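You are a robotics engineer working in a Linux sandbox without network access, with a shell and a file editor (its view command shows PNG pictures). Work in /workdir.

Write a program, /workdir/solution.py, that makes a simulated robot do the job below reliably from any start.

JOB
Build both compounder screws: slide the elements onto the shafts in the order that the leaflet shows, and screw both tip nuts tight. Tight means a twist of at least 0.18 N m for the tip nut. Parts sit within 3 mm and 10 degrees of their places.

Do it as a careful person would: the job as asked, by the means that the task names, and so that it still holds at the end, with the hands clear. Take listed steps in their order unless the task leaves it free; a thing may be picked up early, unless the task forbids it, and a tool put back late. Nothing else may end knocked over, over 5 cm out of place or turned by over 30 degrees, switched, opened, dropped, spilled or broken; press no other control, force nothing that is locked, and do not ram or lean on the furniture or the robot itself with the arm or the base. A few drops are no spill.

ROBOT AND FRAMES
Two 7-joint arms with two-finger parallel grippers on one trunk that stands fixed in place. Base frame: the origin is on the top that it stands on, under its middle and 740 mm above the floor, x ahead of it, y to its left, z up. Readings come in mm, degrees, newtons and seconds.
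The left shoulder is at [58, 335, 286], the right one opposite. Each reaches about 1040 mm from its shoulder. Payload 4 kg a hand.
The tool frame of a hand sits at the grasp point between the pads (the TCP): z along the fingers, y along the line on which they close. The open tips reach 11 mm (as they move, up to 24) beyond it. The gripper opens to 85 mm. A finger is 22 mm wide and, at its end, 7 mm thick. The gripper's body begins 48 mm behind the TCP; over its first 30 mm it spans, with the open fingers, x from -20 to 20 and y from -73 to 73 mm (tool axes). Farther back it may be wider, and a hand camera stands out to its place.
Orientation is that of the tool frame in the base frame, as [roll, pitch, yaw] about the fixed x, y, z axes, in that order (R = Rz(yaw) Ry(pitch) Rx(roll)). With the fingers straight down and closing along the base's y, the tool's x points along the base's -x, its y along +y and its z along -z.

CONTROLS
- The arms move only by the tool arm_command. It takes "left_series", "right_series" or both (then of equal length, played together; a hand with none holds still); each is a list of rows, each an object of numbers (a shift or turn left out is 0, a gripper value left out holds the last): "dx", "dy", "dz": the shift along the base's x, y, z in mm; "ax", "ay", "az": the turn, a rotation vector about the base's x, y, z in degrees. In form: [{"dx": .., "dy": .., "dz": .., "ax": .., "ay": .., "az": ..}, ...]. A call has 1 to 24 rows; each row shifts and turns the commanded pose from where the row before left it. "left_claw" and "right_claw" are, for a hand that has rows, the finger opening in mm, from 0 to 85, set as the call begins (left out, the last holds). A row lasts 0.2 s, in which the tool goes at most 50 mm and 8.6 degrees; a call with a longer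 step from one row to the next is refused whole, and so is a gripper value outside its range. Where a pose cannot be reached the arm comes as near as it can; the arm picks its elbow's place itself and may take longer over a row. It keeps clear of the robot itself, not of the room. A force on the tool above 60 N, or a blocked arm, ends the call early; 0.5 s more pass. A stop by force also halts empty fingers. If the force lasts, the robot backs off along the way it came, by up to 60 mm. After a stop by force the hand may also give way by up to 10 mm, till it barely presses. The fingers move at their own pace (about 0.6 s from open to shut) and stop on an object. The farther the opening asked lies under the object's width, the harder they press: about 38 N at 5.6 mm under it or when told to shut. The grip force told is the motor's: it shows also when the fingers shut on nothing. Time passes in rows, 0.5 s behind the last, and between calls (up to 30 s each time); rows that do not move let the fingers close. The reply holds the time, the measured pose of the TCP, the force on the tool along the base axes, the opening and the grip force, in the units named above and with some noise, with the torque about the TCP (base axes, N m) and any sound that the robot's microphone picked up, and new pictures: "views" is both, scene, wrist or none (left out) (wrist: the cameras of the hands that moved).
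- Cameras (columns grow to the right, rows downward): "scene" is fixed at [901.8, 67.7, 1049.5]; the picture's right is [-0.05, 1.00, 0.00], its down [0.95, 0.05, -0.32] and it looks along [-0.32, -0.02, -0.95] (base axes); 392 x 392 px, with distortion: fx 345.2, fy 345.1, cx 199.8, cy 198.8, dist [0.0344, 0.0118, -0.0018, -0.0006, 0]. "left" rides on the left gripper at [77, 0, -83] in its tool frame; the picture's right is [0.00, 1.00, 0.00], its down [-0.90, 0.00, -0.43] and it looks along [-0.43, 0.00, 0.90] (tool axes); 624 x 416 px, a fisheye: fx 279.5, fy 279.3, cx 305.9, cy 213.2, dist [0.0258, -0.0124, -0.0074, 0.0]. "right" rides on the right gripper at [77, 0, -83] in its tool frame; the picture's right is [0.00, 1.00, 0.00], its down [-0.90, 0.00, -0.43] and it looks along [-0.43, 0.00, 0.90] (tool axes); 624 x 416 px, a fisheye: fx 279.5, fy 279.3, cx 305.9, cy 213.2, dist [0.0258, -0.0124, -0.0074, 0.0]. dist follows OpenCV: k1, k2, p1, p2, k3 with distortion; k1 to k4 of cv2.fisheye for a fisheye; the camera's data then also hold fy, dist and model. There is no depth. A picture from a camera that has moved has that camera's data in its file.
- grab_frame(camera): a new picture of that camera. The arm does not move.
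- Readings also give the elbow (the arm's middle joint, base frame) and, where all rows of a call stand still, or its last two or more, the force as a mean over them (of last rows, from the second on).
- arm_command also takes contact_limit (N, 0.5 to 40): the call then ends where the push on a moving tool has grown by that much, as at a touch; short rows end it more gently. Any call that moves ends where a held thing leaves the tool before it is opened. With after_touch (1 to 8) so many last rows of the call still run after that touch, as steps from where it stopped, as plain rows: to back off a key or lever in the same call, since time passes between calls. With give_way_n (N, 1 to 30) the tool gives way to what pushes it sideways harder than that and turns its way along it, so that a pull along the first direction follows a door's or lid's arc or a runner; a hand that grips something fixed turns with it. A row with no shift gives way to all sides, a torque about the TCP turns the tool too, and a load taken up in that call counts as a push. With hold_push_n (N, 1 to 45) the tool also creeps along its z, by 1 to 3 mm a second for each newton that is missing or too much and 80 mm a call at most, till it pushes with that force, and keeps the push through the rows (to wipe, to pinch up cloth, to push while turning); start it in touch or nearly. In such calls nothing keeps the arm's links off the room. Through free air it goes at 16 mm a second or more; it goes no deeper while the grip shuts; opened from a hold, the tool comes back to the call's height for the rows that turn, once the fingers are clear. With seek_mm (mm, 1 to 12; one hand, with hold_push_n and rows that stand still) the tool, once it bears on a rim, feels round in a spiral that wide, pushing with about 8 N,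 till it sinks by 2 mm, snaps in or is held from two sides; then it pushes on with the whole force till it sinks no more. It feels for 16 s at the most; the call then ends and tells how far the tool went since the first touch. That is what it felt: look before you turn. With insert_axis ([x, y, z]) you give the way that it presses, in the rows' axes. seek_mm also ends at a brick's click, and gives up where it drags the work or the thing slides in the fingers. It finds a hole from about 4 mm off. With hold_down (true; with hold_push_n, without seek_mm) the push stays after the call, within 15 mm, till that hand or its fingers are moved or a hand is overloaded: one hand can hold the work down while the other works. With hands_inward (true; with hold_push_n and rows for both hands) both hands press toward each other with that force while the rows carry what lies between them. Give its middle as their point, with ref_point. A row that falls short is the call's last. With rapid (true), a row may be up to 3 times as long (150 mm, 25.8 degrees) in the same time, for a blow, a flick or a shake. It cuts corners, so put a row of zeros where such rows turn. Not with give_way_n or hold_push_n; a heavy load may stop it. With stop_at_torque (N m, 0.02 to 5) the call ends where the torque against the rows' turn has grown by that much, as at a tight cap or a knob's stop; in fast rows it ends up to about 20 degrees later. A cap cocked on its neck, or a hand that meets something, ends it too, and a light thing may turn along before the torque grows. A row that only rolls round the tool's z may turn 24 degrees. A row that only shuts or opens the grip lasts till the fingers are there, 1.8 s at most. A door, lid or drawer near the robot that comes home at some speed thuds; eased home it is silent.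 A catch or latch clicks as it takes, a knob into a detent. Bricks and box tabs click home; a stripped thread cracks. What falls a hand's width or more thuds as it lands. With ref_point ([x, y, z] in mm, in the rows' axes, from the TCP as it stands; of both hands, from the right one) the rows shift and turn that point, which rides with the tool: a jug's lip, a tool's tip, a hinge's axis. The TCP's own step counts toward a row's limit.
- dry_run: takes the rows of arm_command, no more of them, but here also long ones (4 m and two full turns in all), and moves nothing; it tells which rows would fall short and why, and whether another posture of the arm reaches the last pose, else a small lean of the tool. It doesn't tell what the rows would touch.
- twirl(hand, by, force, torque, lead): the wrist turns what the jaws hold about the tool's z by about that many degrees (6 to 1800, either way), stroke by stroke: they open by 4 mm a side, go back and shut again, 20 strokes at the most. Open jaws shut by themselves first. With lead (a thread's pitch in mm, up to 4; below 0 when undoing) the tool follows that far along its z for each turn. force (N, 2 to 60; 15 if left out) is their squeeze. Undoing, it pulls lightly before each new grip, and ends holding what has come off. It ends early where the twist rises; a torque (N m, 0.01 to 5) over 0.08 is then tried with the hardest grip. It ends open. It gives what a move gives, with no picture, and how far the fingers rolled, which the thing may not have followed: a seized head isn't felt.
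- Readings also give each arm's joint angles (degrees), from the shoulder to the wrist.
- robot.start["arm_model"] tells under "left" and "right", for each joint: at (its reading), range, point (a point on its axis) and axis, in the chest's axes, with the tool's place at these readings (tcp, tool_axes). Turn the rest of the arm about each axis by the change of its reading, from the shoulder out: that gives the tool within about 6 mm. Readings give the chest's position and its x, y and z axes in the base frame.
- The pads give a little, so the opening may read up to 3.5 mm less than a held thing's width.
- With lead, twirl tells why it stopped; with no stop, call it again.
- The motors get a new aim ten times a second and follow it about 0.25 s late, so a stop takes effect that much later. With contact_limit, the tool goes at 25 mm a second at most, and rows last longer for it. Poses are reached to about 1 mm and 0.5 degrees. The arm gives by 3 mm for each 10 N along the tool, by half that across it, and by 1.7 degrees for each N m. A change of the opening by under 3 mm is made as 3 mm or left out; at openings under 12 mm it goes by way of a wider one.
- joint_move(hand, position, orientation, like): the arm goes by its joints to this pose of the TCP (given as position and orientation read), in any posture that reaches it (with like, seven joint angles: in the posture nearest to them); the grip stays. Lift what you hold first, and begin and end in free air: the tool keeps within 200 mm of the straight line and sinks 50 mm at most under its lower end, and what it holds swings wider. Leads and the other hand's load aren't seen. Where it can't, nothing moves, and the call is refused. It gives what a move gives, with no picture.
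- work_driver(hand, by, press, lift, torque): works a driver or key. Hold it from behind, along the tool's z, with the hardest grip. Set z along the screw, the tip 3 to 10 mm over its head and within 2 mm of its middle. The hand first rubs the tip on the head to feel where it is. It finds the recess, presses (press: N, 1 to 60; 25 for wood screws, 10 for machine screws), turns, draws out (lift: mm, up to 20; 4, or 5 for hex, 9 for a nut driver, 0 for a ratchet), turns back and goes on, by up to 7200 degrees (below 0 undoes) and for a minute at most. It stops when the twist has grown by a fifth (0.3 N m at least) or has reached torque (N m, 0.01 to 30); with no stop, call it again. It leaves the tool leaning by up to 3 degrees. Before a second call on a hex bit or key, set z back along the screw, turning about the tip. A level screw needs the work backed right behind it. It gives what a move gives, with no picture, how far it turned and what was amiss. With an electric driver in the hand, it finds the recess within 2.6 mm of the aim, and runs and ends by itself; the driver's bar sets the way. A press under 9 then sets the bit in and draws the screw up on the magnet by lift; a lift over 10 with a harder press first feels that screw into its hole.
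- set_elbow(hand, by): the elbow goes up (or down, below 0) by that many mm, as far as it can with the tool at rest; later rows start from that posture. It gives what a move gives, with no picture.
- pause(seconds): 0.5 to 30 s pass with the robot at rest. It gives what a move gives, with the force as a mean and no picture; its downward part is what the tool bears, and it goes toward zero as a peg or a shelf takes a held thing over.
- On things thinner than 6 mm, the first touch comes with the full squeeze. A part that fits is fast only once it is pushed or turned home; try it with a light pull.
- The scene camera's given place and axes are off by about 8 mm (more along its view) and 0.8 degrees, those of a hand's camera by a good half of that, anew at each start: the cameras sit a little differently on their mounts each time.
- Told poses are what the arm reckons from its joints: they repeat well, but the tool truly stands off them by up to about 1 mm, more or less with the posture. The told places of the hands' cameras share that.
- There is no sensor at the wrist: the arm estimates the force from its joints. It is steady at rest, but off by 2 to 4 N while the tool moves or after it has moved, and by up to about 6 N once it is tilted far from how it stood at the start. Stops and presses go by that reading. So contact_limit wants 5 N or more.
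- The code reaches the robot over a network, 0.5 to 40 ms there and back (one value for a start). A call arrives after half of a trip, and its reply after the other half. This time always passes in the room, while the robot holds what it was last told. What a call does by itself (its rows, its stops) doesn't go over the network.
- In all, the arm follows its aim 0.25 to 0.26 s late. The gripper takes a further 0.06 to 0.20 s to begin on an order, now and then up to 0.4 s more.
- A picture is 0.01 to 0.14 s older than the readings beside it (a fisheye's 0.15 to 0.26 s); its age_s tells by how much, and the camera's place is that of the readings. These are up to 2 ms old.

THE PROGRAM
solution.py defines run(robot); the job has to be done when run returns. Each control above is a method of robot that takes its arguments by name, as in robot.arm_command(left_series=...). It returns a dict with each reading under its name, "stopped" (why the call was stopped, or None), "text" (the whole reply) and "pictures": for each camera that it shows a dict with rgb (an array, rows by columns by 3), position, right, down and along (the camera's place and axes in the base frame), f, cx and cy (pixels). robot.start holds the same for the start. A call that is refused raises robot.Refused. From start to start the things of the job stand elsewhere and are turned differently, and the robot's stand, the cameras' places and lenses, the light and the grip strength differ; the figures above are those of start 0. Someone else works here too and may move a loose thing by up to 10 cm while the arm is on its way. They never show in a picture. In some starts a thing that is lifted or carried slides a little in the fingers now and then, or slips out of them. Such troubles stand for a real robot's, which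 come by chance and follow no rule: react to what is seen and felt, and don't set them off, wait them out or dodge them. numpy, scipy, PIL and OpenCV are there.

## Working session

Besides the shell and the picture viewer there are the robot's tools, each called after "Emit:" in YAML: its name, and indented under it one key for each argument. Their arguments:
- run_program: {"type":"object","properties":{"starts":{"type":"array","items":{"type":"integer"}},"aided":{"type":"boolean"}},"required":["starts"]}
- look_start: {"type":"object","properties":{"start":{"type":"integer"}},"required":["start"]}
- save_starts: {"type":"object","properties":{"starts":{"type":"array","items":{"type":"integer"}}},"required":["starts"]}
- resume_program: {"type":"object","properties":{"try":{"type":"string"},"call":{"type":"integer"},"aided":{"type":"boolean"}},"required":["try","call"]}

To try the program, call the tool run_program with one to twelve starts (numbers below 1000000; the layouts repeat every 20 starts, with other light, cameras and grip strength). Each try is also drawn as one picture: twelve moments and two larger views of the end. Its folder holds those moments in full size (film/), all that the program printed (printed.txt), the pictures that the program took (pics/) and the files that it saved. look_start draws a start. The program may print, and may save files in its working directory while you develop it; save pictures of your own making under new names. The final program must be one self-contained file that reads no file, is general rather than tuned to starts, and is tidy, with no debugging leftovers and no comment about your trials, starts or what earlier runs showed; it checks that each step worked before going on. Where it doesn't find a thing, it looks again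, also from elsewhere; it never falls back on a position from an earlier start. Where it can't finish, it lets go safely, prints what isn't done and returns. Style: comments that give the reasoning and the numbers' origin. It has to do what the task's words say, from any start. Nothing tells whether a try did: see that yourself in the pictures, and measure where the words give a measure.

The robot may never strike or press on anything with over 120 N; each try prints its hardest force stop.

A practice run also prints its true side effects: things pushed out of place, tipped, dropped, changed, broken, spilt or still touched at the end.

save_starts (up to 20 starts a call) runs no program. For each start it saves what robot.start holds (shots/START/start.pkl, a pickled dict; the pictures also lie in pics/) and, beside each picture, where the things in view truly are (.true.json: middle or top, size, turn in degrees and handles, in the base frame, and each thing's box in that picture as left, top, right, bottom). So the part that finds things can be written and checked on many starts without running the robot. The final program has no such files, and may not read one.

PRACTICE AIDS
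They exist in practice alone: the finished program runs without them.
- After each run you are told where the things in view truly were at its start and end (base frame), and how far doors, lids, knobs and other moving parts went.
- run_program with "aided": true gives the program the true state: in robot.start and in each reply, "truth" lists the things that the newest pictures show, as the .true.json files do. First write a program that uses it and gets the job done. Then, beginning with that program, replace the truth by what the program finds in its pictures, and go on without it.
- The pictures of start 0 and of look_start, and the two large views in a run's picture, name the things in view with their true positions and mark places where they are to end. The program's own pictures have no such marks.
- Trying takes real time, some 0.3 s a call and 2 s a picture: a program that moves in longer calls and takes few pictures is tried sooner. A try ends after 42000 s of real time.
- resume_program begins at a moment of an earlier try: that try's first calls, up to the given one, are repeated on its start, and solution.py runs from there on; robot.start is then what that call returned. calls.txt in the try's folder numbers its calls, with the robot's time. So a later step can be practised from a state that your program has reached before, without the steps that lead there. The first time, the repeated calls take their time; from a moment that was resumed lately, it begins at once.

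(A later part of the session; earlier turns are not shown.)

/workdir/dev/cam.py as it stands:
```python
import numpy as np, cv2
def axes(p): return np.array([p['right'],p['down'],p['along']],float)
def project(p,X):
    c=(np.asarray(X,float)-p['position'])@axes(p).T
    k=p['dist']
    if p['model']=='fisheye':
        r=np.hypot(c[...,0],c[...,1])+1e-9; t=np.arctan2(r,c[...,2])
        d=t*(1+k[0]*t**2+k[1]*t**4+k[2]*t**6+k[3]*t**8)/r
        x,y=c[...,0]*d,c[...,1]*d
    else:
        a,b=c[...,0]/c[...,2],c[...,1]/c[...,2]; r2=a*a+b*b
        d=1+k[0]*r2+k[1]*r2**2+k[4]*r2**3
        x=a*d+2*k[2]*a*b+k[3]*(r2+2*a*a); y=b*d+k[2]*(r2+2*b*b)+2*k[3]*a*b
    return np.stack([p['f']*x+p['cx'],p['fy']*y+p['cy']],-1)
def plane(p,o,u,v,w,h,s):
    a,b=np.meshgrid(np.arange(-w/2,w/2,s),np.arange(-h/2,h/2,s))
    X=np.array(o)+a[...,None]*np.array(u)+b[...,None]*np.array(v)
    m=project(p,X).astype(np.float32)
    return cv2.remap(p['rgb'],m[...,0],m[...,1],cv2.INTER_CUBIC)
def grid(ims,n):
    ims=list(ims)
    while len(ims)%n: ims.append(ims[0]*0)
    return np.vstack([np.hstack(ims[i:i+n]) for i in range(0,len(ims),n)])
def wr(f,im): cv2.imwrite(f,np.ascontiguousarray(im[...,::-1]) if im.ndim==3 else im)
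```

View /workdir/v/a.png

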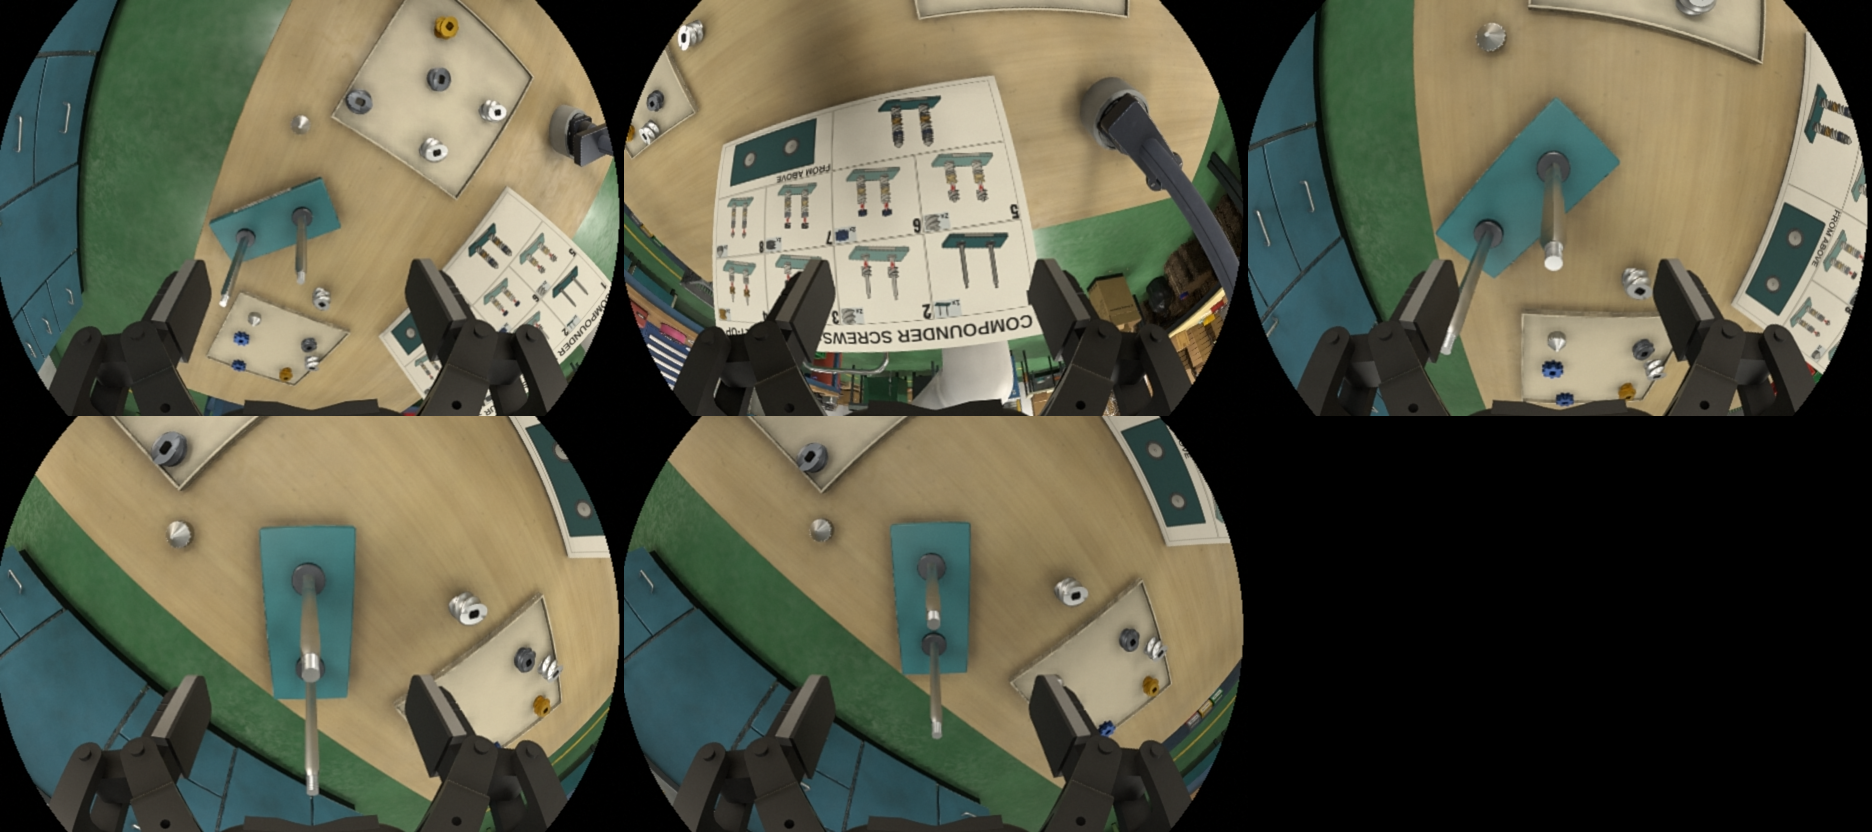

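View /workdir/v/b.png

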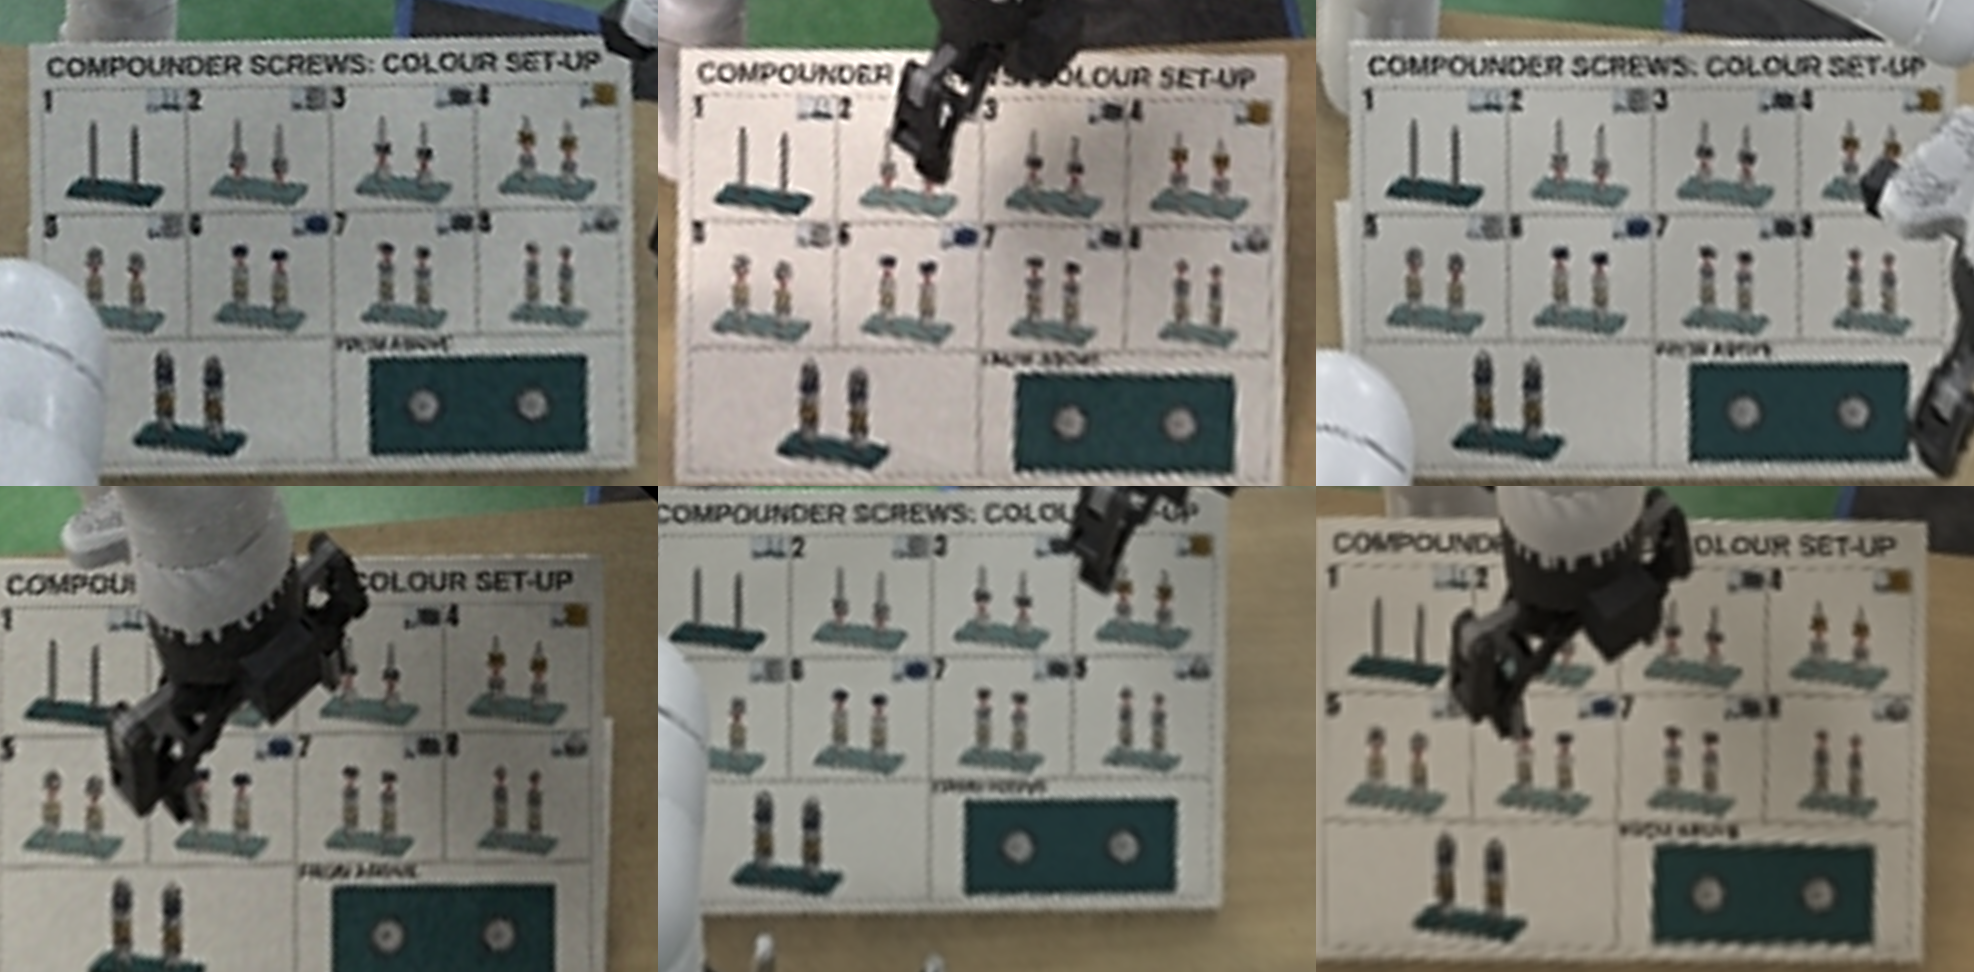

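```bash
cd /workdir
cat > dev/base.py <<'E'
import numpy as np, cv2, pickle, time
from scipy.spatial.transform import Rotation as Rot

def hand(az, tilt=0.0):
    return Rot.from_euler('xyz', [180, -tilt, az], degrees=True)

def fk(m, q, chest=np.array([0, 0, 285.9])):
    R = np.eye(3); t = chest.copy(); P = []; A = []
    for i in range(7):
        p = np.array(m['point'][i]); a = np.array(m['axis'][i]); a = a / np.linalg.norm(a)
        P.append(R @ p + t); A.append(R @ a)
        Ri = Rot.from_rotvec(a * np.radians(q[i] - m['at'][i])).as_matrix()
        t = t + R @ (p - Ri @ p); R = R @ Ri
    return R @ np.array(m['tcp']) + t, R @ np.array(m['tool_axes']).T, np.array(P), np.array(A)

def ik_up(m, p, R, sign):
    S = np.array([58, 335 * sign, 286.]); W = np.array(p) - 310 * R.as_matrix()[:, 2]
    az = np.degrees(np.arctan2(*(W - S)[1::-1]))
    q = np.array([-sign * az, 30, 0, 80, 0, 70, 0.])
    x = R.as_matrix()[:, 0]; q[6] = -sign * ((np.degrees(np.arctan2(x[1], x[0])) - az + 180) % 360 - 180)
    for _ in range(60):
        t, M, P, A = fk(m, q)
        e = np.r_[(p - t) / 300, (R * Rot.from_matrix(M).inv()).as_rotvec()]
        J = np.vstack([np.cross(A, t - P).T / 300, A.T]); J[:, 2] = 0
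        d = np.degrees(J.T @ np.linalg.solve(J @ J.T + 1e-4 * np.eye(6), e))
        q += d * min(1, 20 / (abs(d).max() + 1e-9))
    return q

class Bot:
    def __init__(s, robot):
        s.r = robot; s.last = robot.start; s.log = []; s.n = 0; s.trace = []
    def call(s, name, **k):
        r = getattr(s.r, name)(**k)
        if 'left_position' in r: s.last = r
        s.trace.append((name, k, {a: b for a, b in r.items() if a != 'pictures'}))
        return r
    def pos(s, h): return np.array(s.last[h + '_position'])
    def rot(s, h): return Rot.from_euler('xyz', s.last[h + '_orientation'], degrees=True)
    def jm(s, h, p, R):
        q = ik_up(s.r.start['arm_model'][h], np.array(p, float), R, 1 if h == 'left' else -1)
        print('like', q.round())
        return s.call('joint_move', hand=h, position=list(map(float, p)), orientation=R.as_euler('xyz', degrees=True).tolist(), like=q.tolist())
    def move(s, h, p=None, R=None, claw=None, step=40, turn=8, **k):
        p0, R0 = s.pos(h), s.rot(h)
        d = np.zeros(3) if p is None else np.array(p, float) - p0
        a = np.zeros(3) if R is None else (R * R0.inv()).as_rotvec(degrees=True)
        n = int(max(1, np.ceil(np.linalg.norm(d) / step), np.ceil(np.linalg.norm(a) / turn)))
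        row = dict(zip(('dx', 'dy', 'dz', 'ax', 'ay', 'az'), map(float, np.r_[d, a] / n)))
        while n > 0:
            m = min(n, 24); n -= m
            kw = {h + '_series': [row] * m, **k}
            if claw is not None: kw[h + '_claw'] = claw
            r = s.call('arm_command', **kw)
            if r['stopped']: print('STOP', r['stopped']); break
        return r
    def grip(s, h, w):
        return s.call('arm_command', **{h + '_series': [dict(dx=0)], h + '_claw': w})
    def snap(s, cam, tag='', wait=True):
        if wait: s.call('pause', seconds=0.5)
        r = s.r.grab_frame(camera=cam)
        p = dict(r['pictures'][cam]); p['tag'] = tag; p['cam'] = cam
        p['read'] = {k: v for k, v in s.last.items() if k not in ('pictures',)}
        p['truth'] = r.get('truth')
        s.log.append(p)
        return p
    def show(s, h, tag=''):
        l = s.last
        ex = {k: v for k, v in l.items() if not k.startswith(('left_', 'right_', 'chest', 'time', 'text', 'pic', 'truth', 'stopped', 'arm_m'))}
        print(tag, 't', l['time_s'], l[h + '_position'], l[h + '_orientation'], 'F', l[h + '_contact_force'], 'M', l[h + '_moment'], 'w', l[h + '_gripper_width'], l[h + '_finger_force'], 'q', np.round(l[h + '_joint angles']).astype(int), l['stopped'] or '', ex or '')
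    def save(s):
        pickle.dump(s.log, open('log.pkl', 'wb')); pickle.dump(s.trace, open('trace.pkl', 'wb'))
        print('\n' * 3 + ' ' * 2500)
E
cat > dev/e2.py <<'E'
def run(robot):
    b = Bot(robot)
    try:
        h='left'
        b.jm(h,[560,257,330],hand(0,20)); b.show(h)
        for name,p in (('long',(574,169,30)),('short',(648,299,22)),('long',(664,364,34)),('knead',(746,397,29)),('tooth',(784,231,20)),('nut',(724,179,31))):
            b.move(h,np.array(p)+[0,0,80],hand(0,43))
            b.move(h,np.array(p)+[0,0,25],hand(0,43)); b.snap(h,name); b.show(h,name)
            b.move(h,np.array(p)+[0,0,25],hand(0,15)); b.snap(h,name); b.show(h,name)
            b.move(h,np.array(p)+[0,0,80])
        b.move(h,[600,200,260],hand(-30,30))
        for az,t,p in ((-30,43,(545,-13,200)),(0,20,(545,-13,200)),(-90,10,(545,-13,200)),(-45,10,(545,-13,200)),(-30,43,(645,-9,200)),(0,20,(645,-9,200)),(-90,15,(645,-9,200))):
            b.move(h,np.array(p)+[0,0,20],hand(az,t)); b.move(h,np.array(p)+[0,0,-20]);b.snap(h,'shaft'); b.show(h); b.move(h,np.array(p)+[0,0,20])
        b.move(h,[600,200,260],hand(0,30))
        b.move(h,[560,90,120],hand(0,43))
        for w in (85,50,35,0):
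            b.grip(h,w); b.snap(h,'fingers'); b.show(h)
        b.snap('scene')
        b.jm('right',[480,-200,260],hand(45,45)); b.show('right')
        b.move(h,[560,130,330],hand(0,0),claw=35)
        b.move('right',[560,-80,330],hand(90,75)); b.show('right'); b.snap('right','other')
        b.move(h,None,hand(-90,0)); b.snap('right','other'); b.show(h)
        b.grip(h,55); b.snap('right','other')
    finally:
        b.save()
E
cat dev/base.py dev/e2.py > solution.py
```

```text
(no output)
```

Emit:
run_program:
  starts: [0]
  aided: true

```text
start 0: the program ran to its end; ended at 123 s after 112 calls; force stops 0; side effects: none; picture: runs/004_start0/film.png
truly, at the start (base frame, mm): screw shaft stand middle [595.0, -11.0, 88.0], turned 2.0 degrees; long conveying element middle [201.0, -78.0, 19.0], turned 171.0 degrees; long conveying element middle [574.0, 169.0, 15.0], turned -75.0 degrees; short conveying element middle [283.0, -146.0, 13.0], turned -122.0 degrees; short conveying element middle [266.0, -322.0, 9.0], turned -58.0 degrees; kneading block middle [248.0, -219.0, 17.0], turned 37.0 degrees; kneading block middle [746.0, 397.0, 17.0], turned 41.0 degrees; long conveying element middle [321.0, -46.0, 19.0], turned 176.0 degrees; long conveying element middle [664.0, 364.0, 19.0], turned -42.0 degrees; toothed mixing element middle [784.0, 231.0, 12.0], turned 41.0 degrees; toothed mixing element middle [848.0, 331.0, 12.0], turned 157.0 degrees; short conveying element middle [648.0, 299.0, 13.0], turned 42.0 degrees; short conveying element middle [409.0, -147.0, 13.0], turned -41.0 degrees; tip nut middle [724.0, 179.0, 18.0], turned 41.0 degrees; tip nut middle [498.0, -143.0, 14.0], turned -123.0 degrees;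 compounder screw leaflet middle [272.0, 279.0, 133.0], turned 41.0 degrees
truly, at the end (base frame, mm): screw shaft stand middle [595.0, -11.0, 88.0], turned 2.0 degrees; long conveying element middle [201.0, -78.0, 19.0], turned 171.0 degrees; long conveying element middle [574.0, 169.0, 15.0], turned -75.0 degrees; short conveying element middle [283.0, -146.0, 13.0], turned -122.0 degrees; short conveying element middle [266.0, -322.0, 9.0], turned -58.0 degrees; kneading block middle [248.0, -219.0, 17.0], turned 37.0 degrees; kneading block middle [746.0, 397.0, 17.0], turned 41.0 degrees; long conveying element middle [321.0, -46.0, 19.0], turned 176.0 degrees; long conveying element middle [664.0, 364.0, 19.0], turned -42.0 degrees; toothed mixing element middle [784.0, 231.0, 12.0], turned 41.0 degrees; toothed mixing element middle [848.0, 331.0, 12.0], turned 157.0 degrees; short conveying element middle [648.0, 299.0, 13.0], turned 42.0 degrees; short conveying element middle [409.0, -147.0, 13.0], turned -41.0 degrees; tip nut middle [724.0, 179.0, 18.0], turned 41.0 degrees; tip nut middle [498.0, -143.0, 14.0], turned -123.0 degrees; compounder screw leaflet middle [272.0, 279.0, 133.0], turned 41.0 degrees
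```

```bash
cd /workdir; d=$(ls -d runs/* | tail -1); echo $d; cut -c1-260 $d/printed.txt
```

```text
runs/004_start0
like [ 10.  13.   0.  91.   4.  57. -12.]
 t 8.8 [560.1, 256.5, 329.6] [179.9, -20.0, -0.2] F [-1.8, 1.3, 0.8] M [-0.15, -0.09, -0.18] w 85.2 0.1 q [  9  13  -1  91   4  56 -12]  
long t 12.8 [574.6, 169.2, 55.1] [-180.0, -43.3, 0.2] F [-2.1, 0.4, 3.9] M [-0.17, 0.08, -0.2] w 85.2 0.1 q [ 59  52  44 128  16 -29 -56]  
long t 15.3 [573.4, 169.0, 54.7] [179.7, -14.8, -0.3] F [1.2, 1.7, 0.7] M [-0.22, 0.18, -0.09] w 85.2 0.0 q [ 14  41  -9 102  26  25 -42]  
short t 19.8 [647.6, 299.7, 46.7] [-179.5, -43.4, -0.1] F [-3.8, 1.6, 3.0] M [-0.14, -0.14, -0.35] w 85.2 0.1 q [ 26  49  30 121  22 -33 -38]  
short t 22.7 [648.2, 298.7, 47.0] [179.7, -15.0, 0.2] F [0.8, 2.1, -1.0] M [-0.35, 0.16, -0.09] w 85.2 0.1 q [-10  48 -22  92  34  31 -31]  
long t 27.3 [664.3, 364.1, 59.3] [-179.8, -43.1, -0.1] F [1.0, 0.1, 2.0] M [-0.11, 0.26, -0.11] w 85.2 0.0 q [  9  46  20 118  29 -30 -32]  
long t 30.0 [663.3, 364.5, 58.6] [179.9, -14.9, 0.4] F [-1.2, 1.8, -0.9] M [-0.33, -0.11, -0.06] w 85.2 0.0 q [-19  49 -27  88  34  35 -23]  
knead t 34.3 [746.3, 397.6, 54.0] [-179.6, -43.1, -0.3] F [-0.8, 0.8, 1.4] M [-0.26, 0.0, -0.18] w 85.2 0.1 q [ -2  51   9 100  37 -17 -35]  
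knead t 37.0 [745.7, 396.3, 54.6] [179.7, -15.4, 0.4] F [-0.1, 1.9, 1.3] M [-0.35, 0.11, -0.02] w 85.2 0.0 q [-20  59 -30  68  33  46 -14]  
tooth t 41.5 [783.6, 230.2, 44.5] [180.0, -43.2, -0.1] F [0.9, 0.7, 2.2] M [-0.19, 0.22, -0.14] w 85.2 0.1 q [ 25  56  24  91  40 -10 -61]  
tooth t 44.2 [783.9, 230.8, 44.7] [-179.8, -15.1, -0.1] F [1.5, -0.8, 2.1] M [0.13, 0.38, 0.09] w 85.2 0.0 q [  1  64 -20  54  26  51 -22]  
nut t 49.1 [724.2, 179.7, 56.3] [-179.7, -42.7, -0.3] F [1.1, -0.3, 2.6] M [0.02, 0.35, -0.14] w 85.2 0.1 q [ 38  54  32 101  34 -13 -63]  
nut t 51.8 [723.7, 178.5, 56.2] [-179.9, -15.3, 0.0] F [-1.5, 2.4, 0.2] M [-0.29, -0.21, -0.13] w 85.2 0.1 q [  7  56 -16  70  24  43 -30]  
 t 58.2 [544.5, -13.5, 180.8] [-180.0, -42.7, -29.9] F [-2.1, 2.4, 2.2] M [-0.24, -0.22, -0.17] w 85.2 0.1 q [ 54  28  21 116  38  -6 -48]  
 t 63.8 [545.2, -12.6, 180.2] [-179.9, -20.0, -0.3] F [-1.4, 0.8, 0.8] M [-0.28, -0.13, -0.05] w 85.2 0.0 q [ 43  35   2  86  17  45 -52]  
 t 69.9 [544.9, -12.7, 179.6] [179.8, -10.2, -89.7] F [-1.3, 2.0, 0.4] M [-0.16, -0.12, 0.06] w 85.2 0.1 q [ 15  45 -31  71  15  63  47]  
 t 74.4 [544.7, -13.4, 179.3] [180.0, -9.9, -45.1] F [-1.1, 1.8, 0.2] M [-0.26, -0.13, -0.04] w 85.2 0.0 q [ 25  39 -17  77  11  56   2]  
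 t 79.8 [645.1, -8.4, 180.7] [-180.0, -43.0, -29.8] F [-0.9, 0.1, 1.5] M [-0.04, -0.06, -0.08] w 85.2 0.0 q [ 30  35  -1 100  14   2 -14]  
 t 83.9 [645.0, -8.3, 179.8] [-180.0, -20.2, -0.2] F [-1.1, 0.8, 1.6] M [-0.15, -0.13, -0.03] w 85.2 0.1 q [ 39  44   7  68   8  52 -38]  
 t 90.2 [645.6, -8.6, 180.9] [-180.0, -15.0, -89.6] F [0.8, 3.2, -0.7] M [-0.5, 0.24, -0.06] w 85.2 0.0 q [ 15  55 -26  49   8  72  59]  
 t 98.6 [560.0, 90.1, 120.6] [-179.8, -42.9, -0.2] F [-1.3, 1.0, 0.5] M [-0.08, 0.01, -0.36] w 85.2 0.0 q [ 72  43  48 121  20  -8 -63]  
 t 100.7 [559.9, 90.1, 120.5] [-179.8, -42.9, -0.2] F [-1.3, 0.9, 0.5] M [-0.08, 0.0, -0.36] w 50.4 0.2 q [ 72  43  48 121  20  -8 -63]  
 t 102.6 [559.9, 90.0, 120.5] [-179.8, -42.9, -0.2] F [-1.2, 1.0, 0.5] M [-0.07, 0.01, -0.36] w 35.2 0.1 q [ 72  43  48 121  20  -8 -63]  
 t 104.7 [559.9, 90.0, 120.5] [-179.8, -42.9, -0.2] F [-1.3, 1.1, 0.6] M [-0.08, 0.01, -0.37] w 0.0 27.8 q [ 72  43  48 121  20  -8 -63]  
like [ -6.   6.   0. 129. -73.  35. 110.]
 t 112.0 [479.8, -199.9, 259.8] [-179.9, -44.7, 45.1] F [0.1, 1.4, -1.3] M [0.0, -0.06, -0.02] w 85.2 0.0 q [-10   7  -5 129 -71  34 109]  
 t 116.1 [560.4, -79.6, 330.4] [-179.0, -75.0, 89.1] F [1.6, 1.7, 1.7] M [-0.12, 0.1, 0.38] w 85.2 0.1 q [-11  39  -9  91 -71  80 129]  {"right joints allow a turn about the tool's z of": [300.0, -50.0]}
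 t 121.1 [560.7, 130.3, 330.2] [180.0, 0.0, -89.9] F [-0.2, -0.7, 1.6] M [0.08, 0.11, 0.07] w 34.8 0.0 q [ 14  33 -16  58   9  90  63]  



                                                                                                                                                                                                                                                                    
```

```bash
cd /workdir; python3 - <<'E'
import sys; sys.path.insert(0,'dev')
from cam import *
import pickle
L=pickle.load(open('runs/004_start0/log.pkl','rb'))
P=[(574,169,30),(648,299,22),(664,364,34),(746,397,29),(784,231,20),(724,179,31)]
ims=[]
for i in range(12):
    u,v=project(L[i],np.array(P[i//2])-[0,0,8]).astype(int)
    ims.append(cv2.resize(L[i]['rgb'][v-58:v+58,u-58:u+58],None,fx=4,fy=4,interpolation=cv2.INTER_CUBIC))
wr('v/a.png',grid(ims,4))
ims=[]
for i in range(12,19):
    u,v=310,230
    ims.append(cv2.resize(L[i]['rgb'][v-90:v+90,u-55:u+55],None,fx=4,fy=4,interpolation=cv2.INTER_CUBIC))
wr('v/b.png',grid(ims,4))
wr('v/c.png',grid([p['rgb'] for p in L[20:] if p['cam']!='scene'],3))
E
```

```text
(no output)
```

View /workdir/v/a.png

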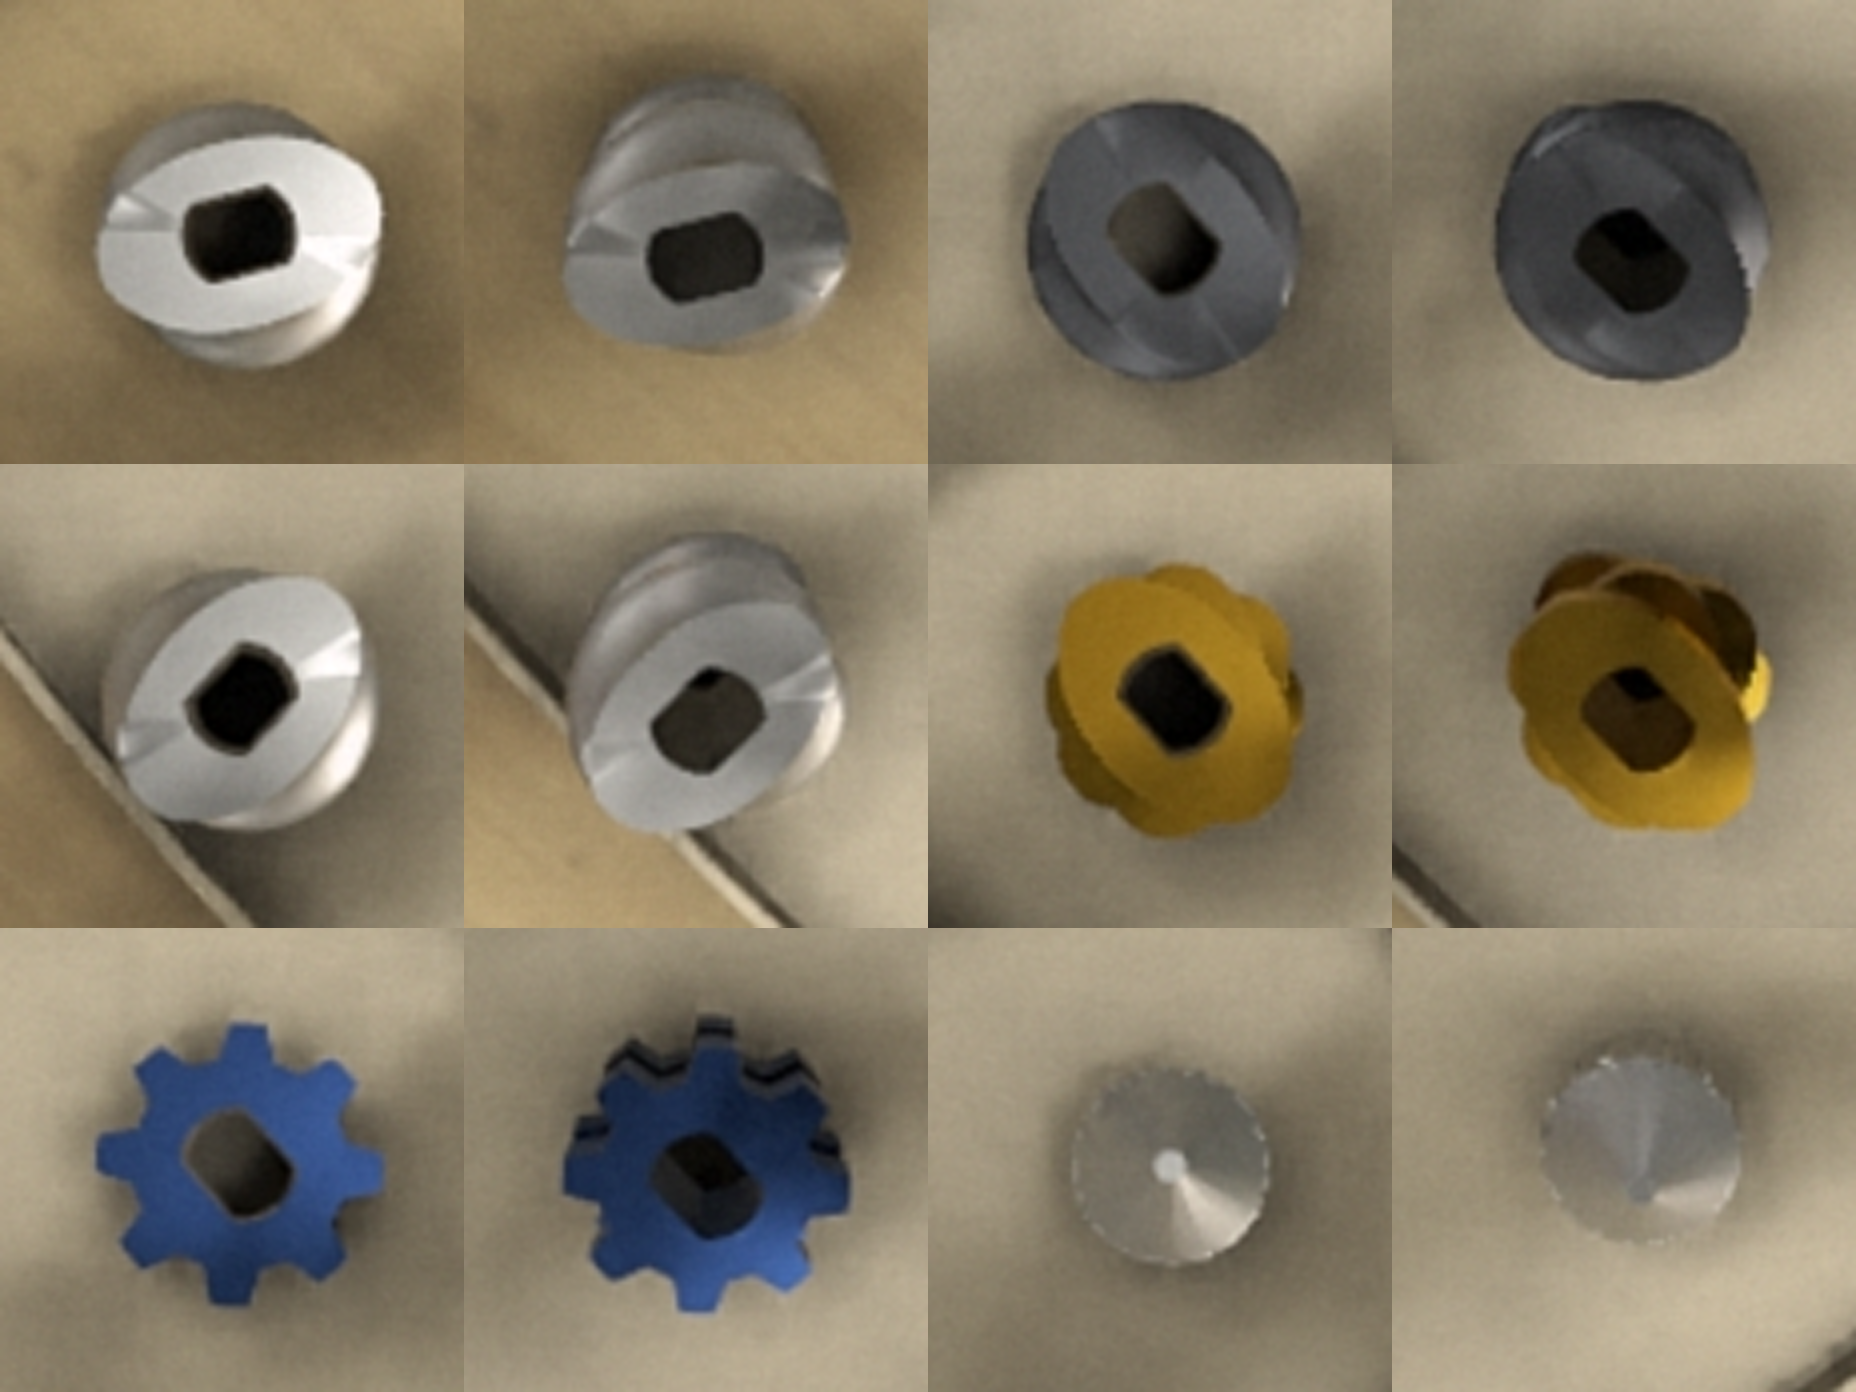

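View /workdir/v/b.png

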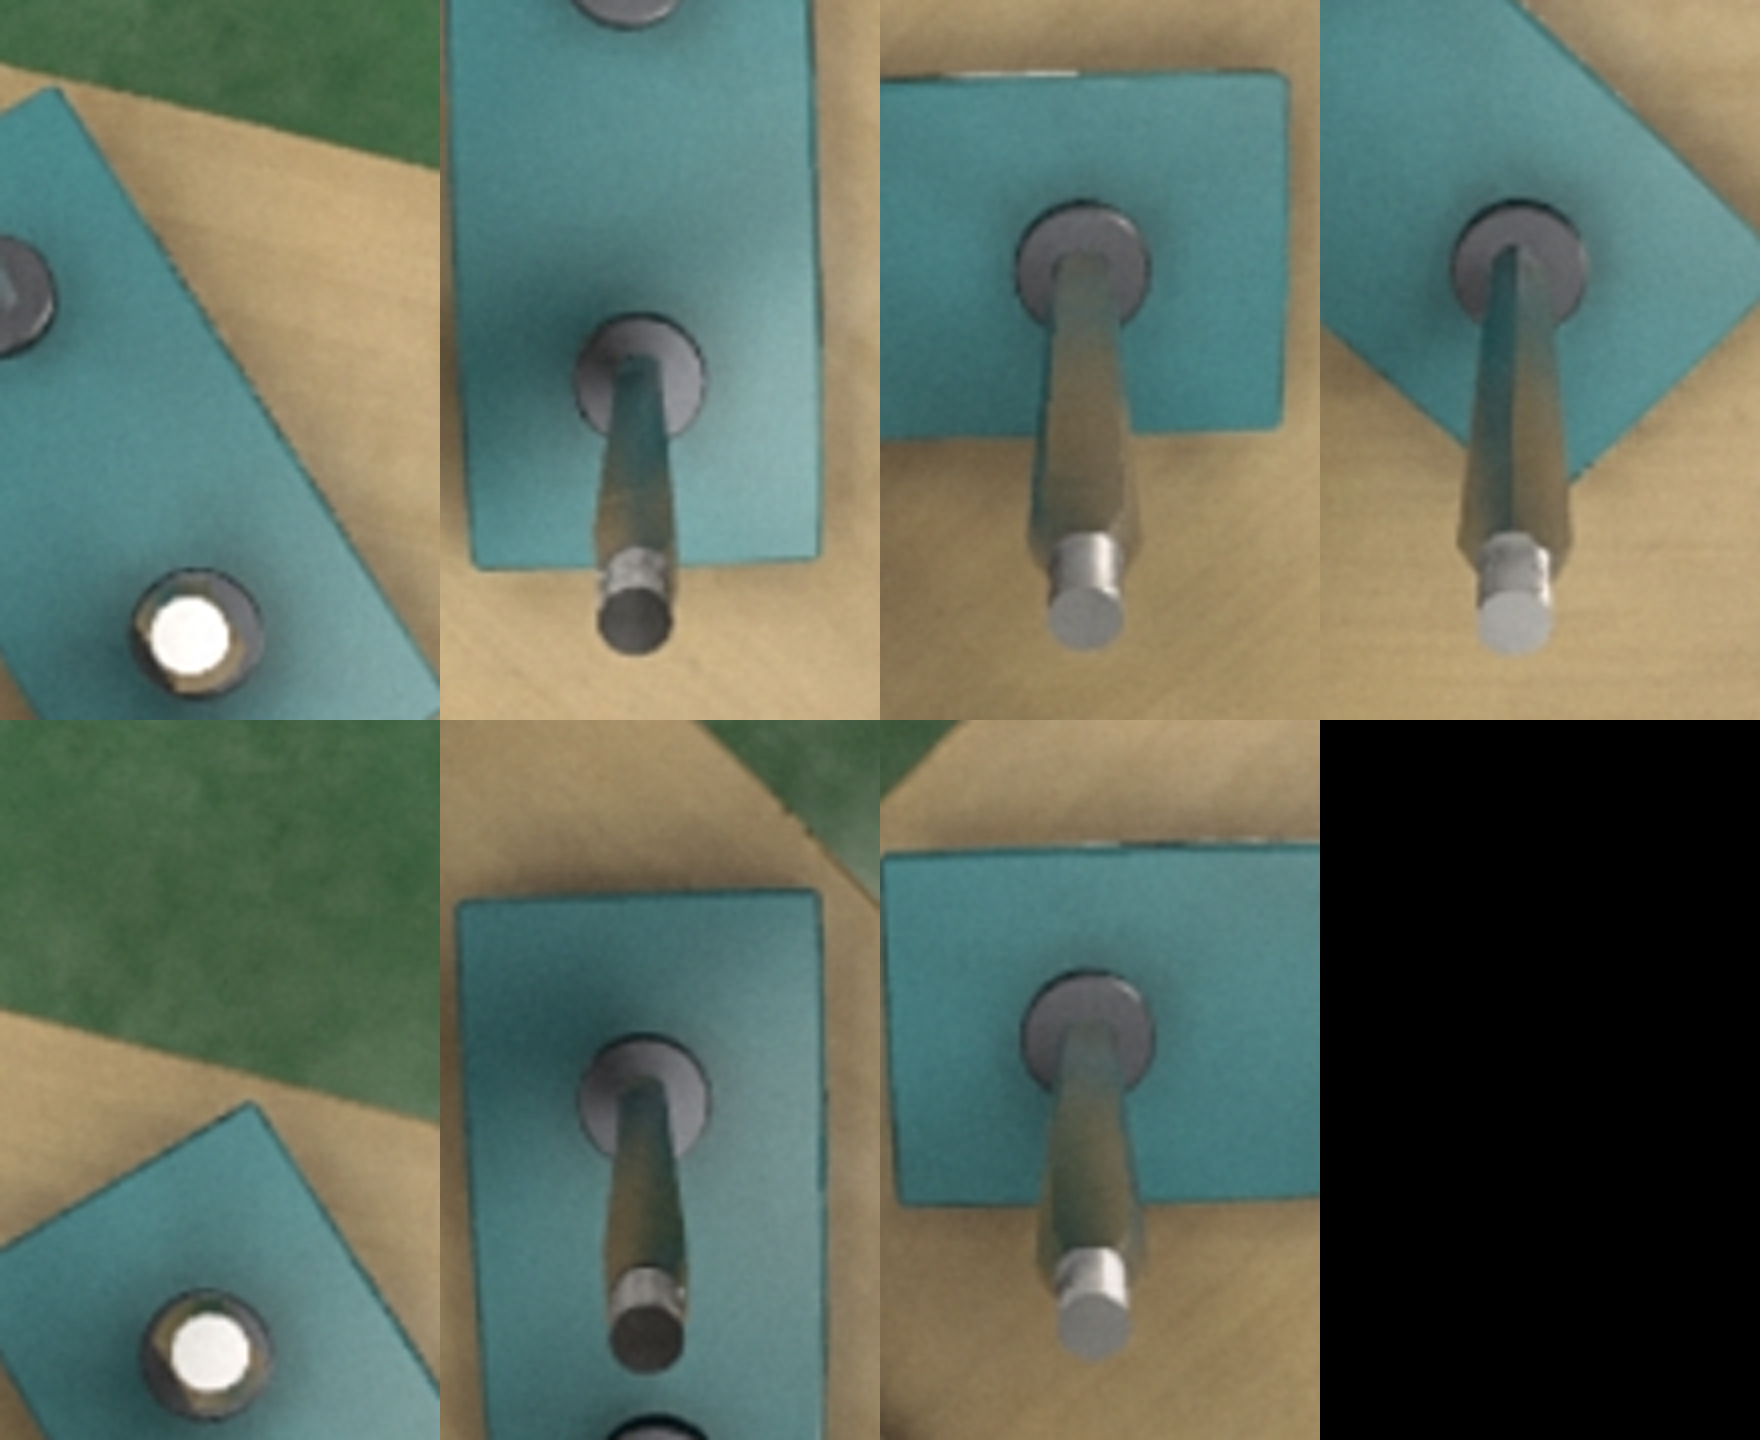

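View /workdir/v/c.png

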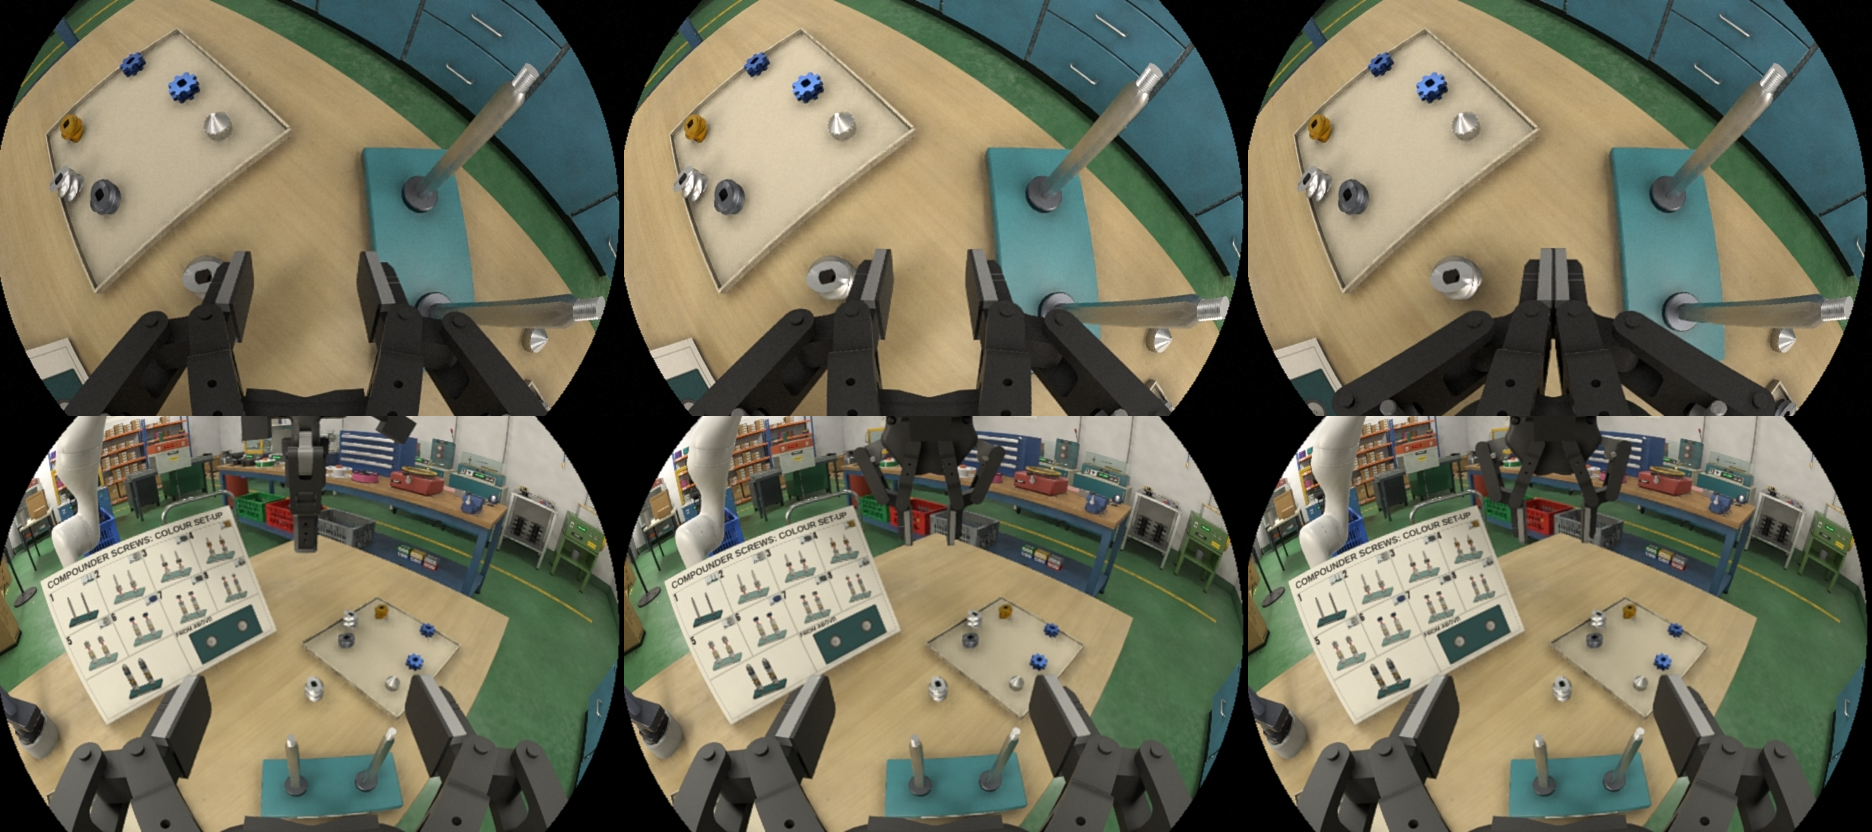

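```bash
cd /workdir
cat > dev/e3.py <<'E'
def near(b,p):
    t=min(b.last['truth'],key=lambda t:np.linalg.norm(np.array(t['centre'])-p))
    return t['name'][:5],t['centre'],t['yaw'],t['tilt']
def run(robot):
    b = Bot(robot)
    try:
        h='left'
        b.jm(h,[560,257,330],hand(0,20)); b.show(h)
        b.snap('scene')
        for name,p,H in (('long',(574,169,15),30),('short',(648,299,13),18),('knead',(746,397,17),25),('tooth',(784,231,12),16)):
            p=np.array(p,float); top=p[2]+H/2
            for rel in (90,60,30,0,150,120):
                _,c,yaw,_=near(b,p); p=np.array(c)
                az=(yaw+rel+90)%180-90
                b.move(h,[p[0],p[1],top+50],hand(az,0),claw=50)
                b.move(h,[p[0],p[1],top+22-13],hand(az,0),step=15)
                b.grip(h,0); w=b.last['left_gripper_width']; f=b.last['left_finger_force']
                b.move(h,b.pos(h)+[0,0,10]); 
                if rel in(90,30): b.snap(h,name)
                print(name,rel,'w',w,f,b.last['left_gripper_width'],'before',c,yaw,'after',near(b,p),b.last['left_position'],b.last['left_orientation'])
                b.move(h,b.pos(h)+[-25 if rel==90 and name in('tooth',) else 0,0,0])
                b.move(h,b.pos(h)-[0,0,10],step=5); b.grip(h,50); b.move(h,b.pos(h)+[0,0,40])
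            b.move(h,b.pos(h)+[0,0,40])
        print('CALLS',len(b.trace)+len(b.log))
        for name,p,H,S,tilt in (('long',(574,169,15),30,(545,-12.7),0),('short',(648,299,13),18,(545,-12.7),0)):
            _,c,yaw,_=near(b,p); p=np.array(c); top=p[2]+H/2
            az=(yaw+90+90)%180-90
            b.move(h,[p[0],p[1],220],hand(az,0),claw=50)
            b.move(h,[p[0],p[1],top+50],hand(az,0))
            b.move(h,[p[0],p[1],top+22-13],hand(az,0),step=15); b.move(h,[p[0],p[1],top+22-13],hand(az,0),step=15)
            b.grip(h,0); b.show(h,'grip')
            b.move(h,[p[0],p[1],240]); b.move(h,[*S,240],hand(-88,0)); b.show(h)
            b.move(h,[*S,177+H+9+4],hand(-88,0)); b.snap(h,'over'); b.show(h); print(near(b,b.pos(h)))
            for z in (177+H+9-5,177+H+9-15,177+H+9-25,177+H+9-35,150,133):
                b.move(h,[*S,z],hand(-88,0),step=4,contact_limit=8); b.show(h,'down'); print(near(b,b.pos(h)-[0,0,20]))
                if b.last['stopped']: break
            b.snap(h,'on')
            b.grip(h,50); b.show(h,'open'); b.snap(h,'open'); b.show(h)
            print(near(b,[*S,40]))
            if name=='short':
                b.move(h,[*S,110],hand(-88,0),step=2,contact_limit=6); b.show(h,'palm')
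            b.move(h,[*S,240]); b.snap('scene')
    finally:
        b.save()
E
cat dev/base.py dev/e3.py > solution.py
```

```text
(no output)
```

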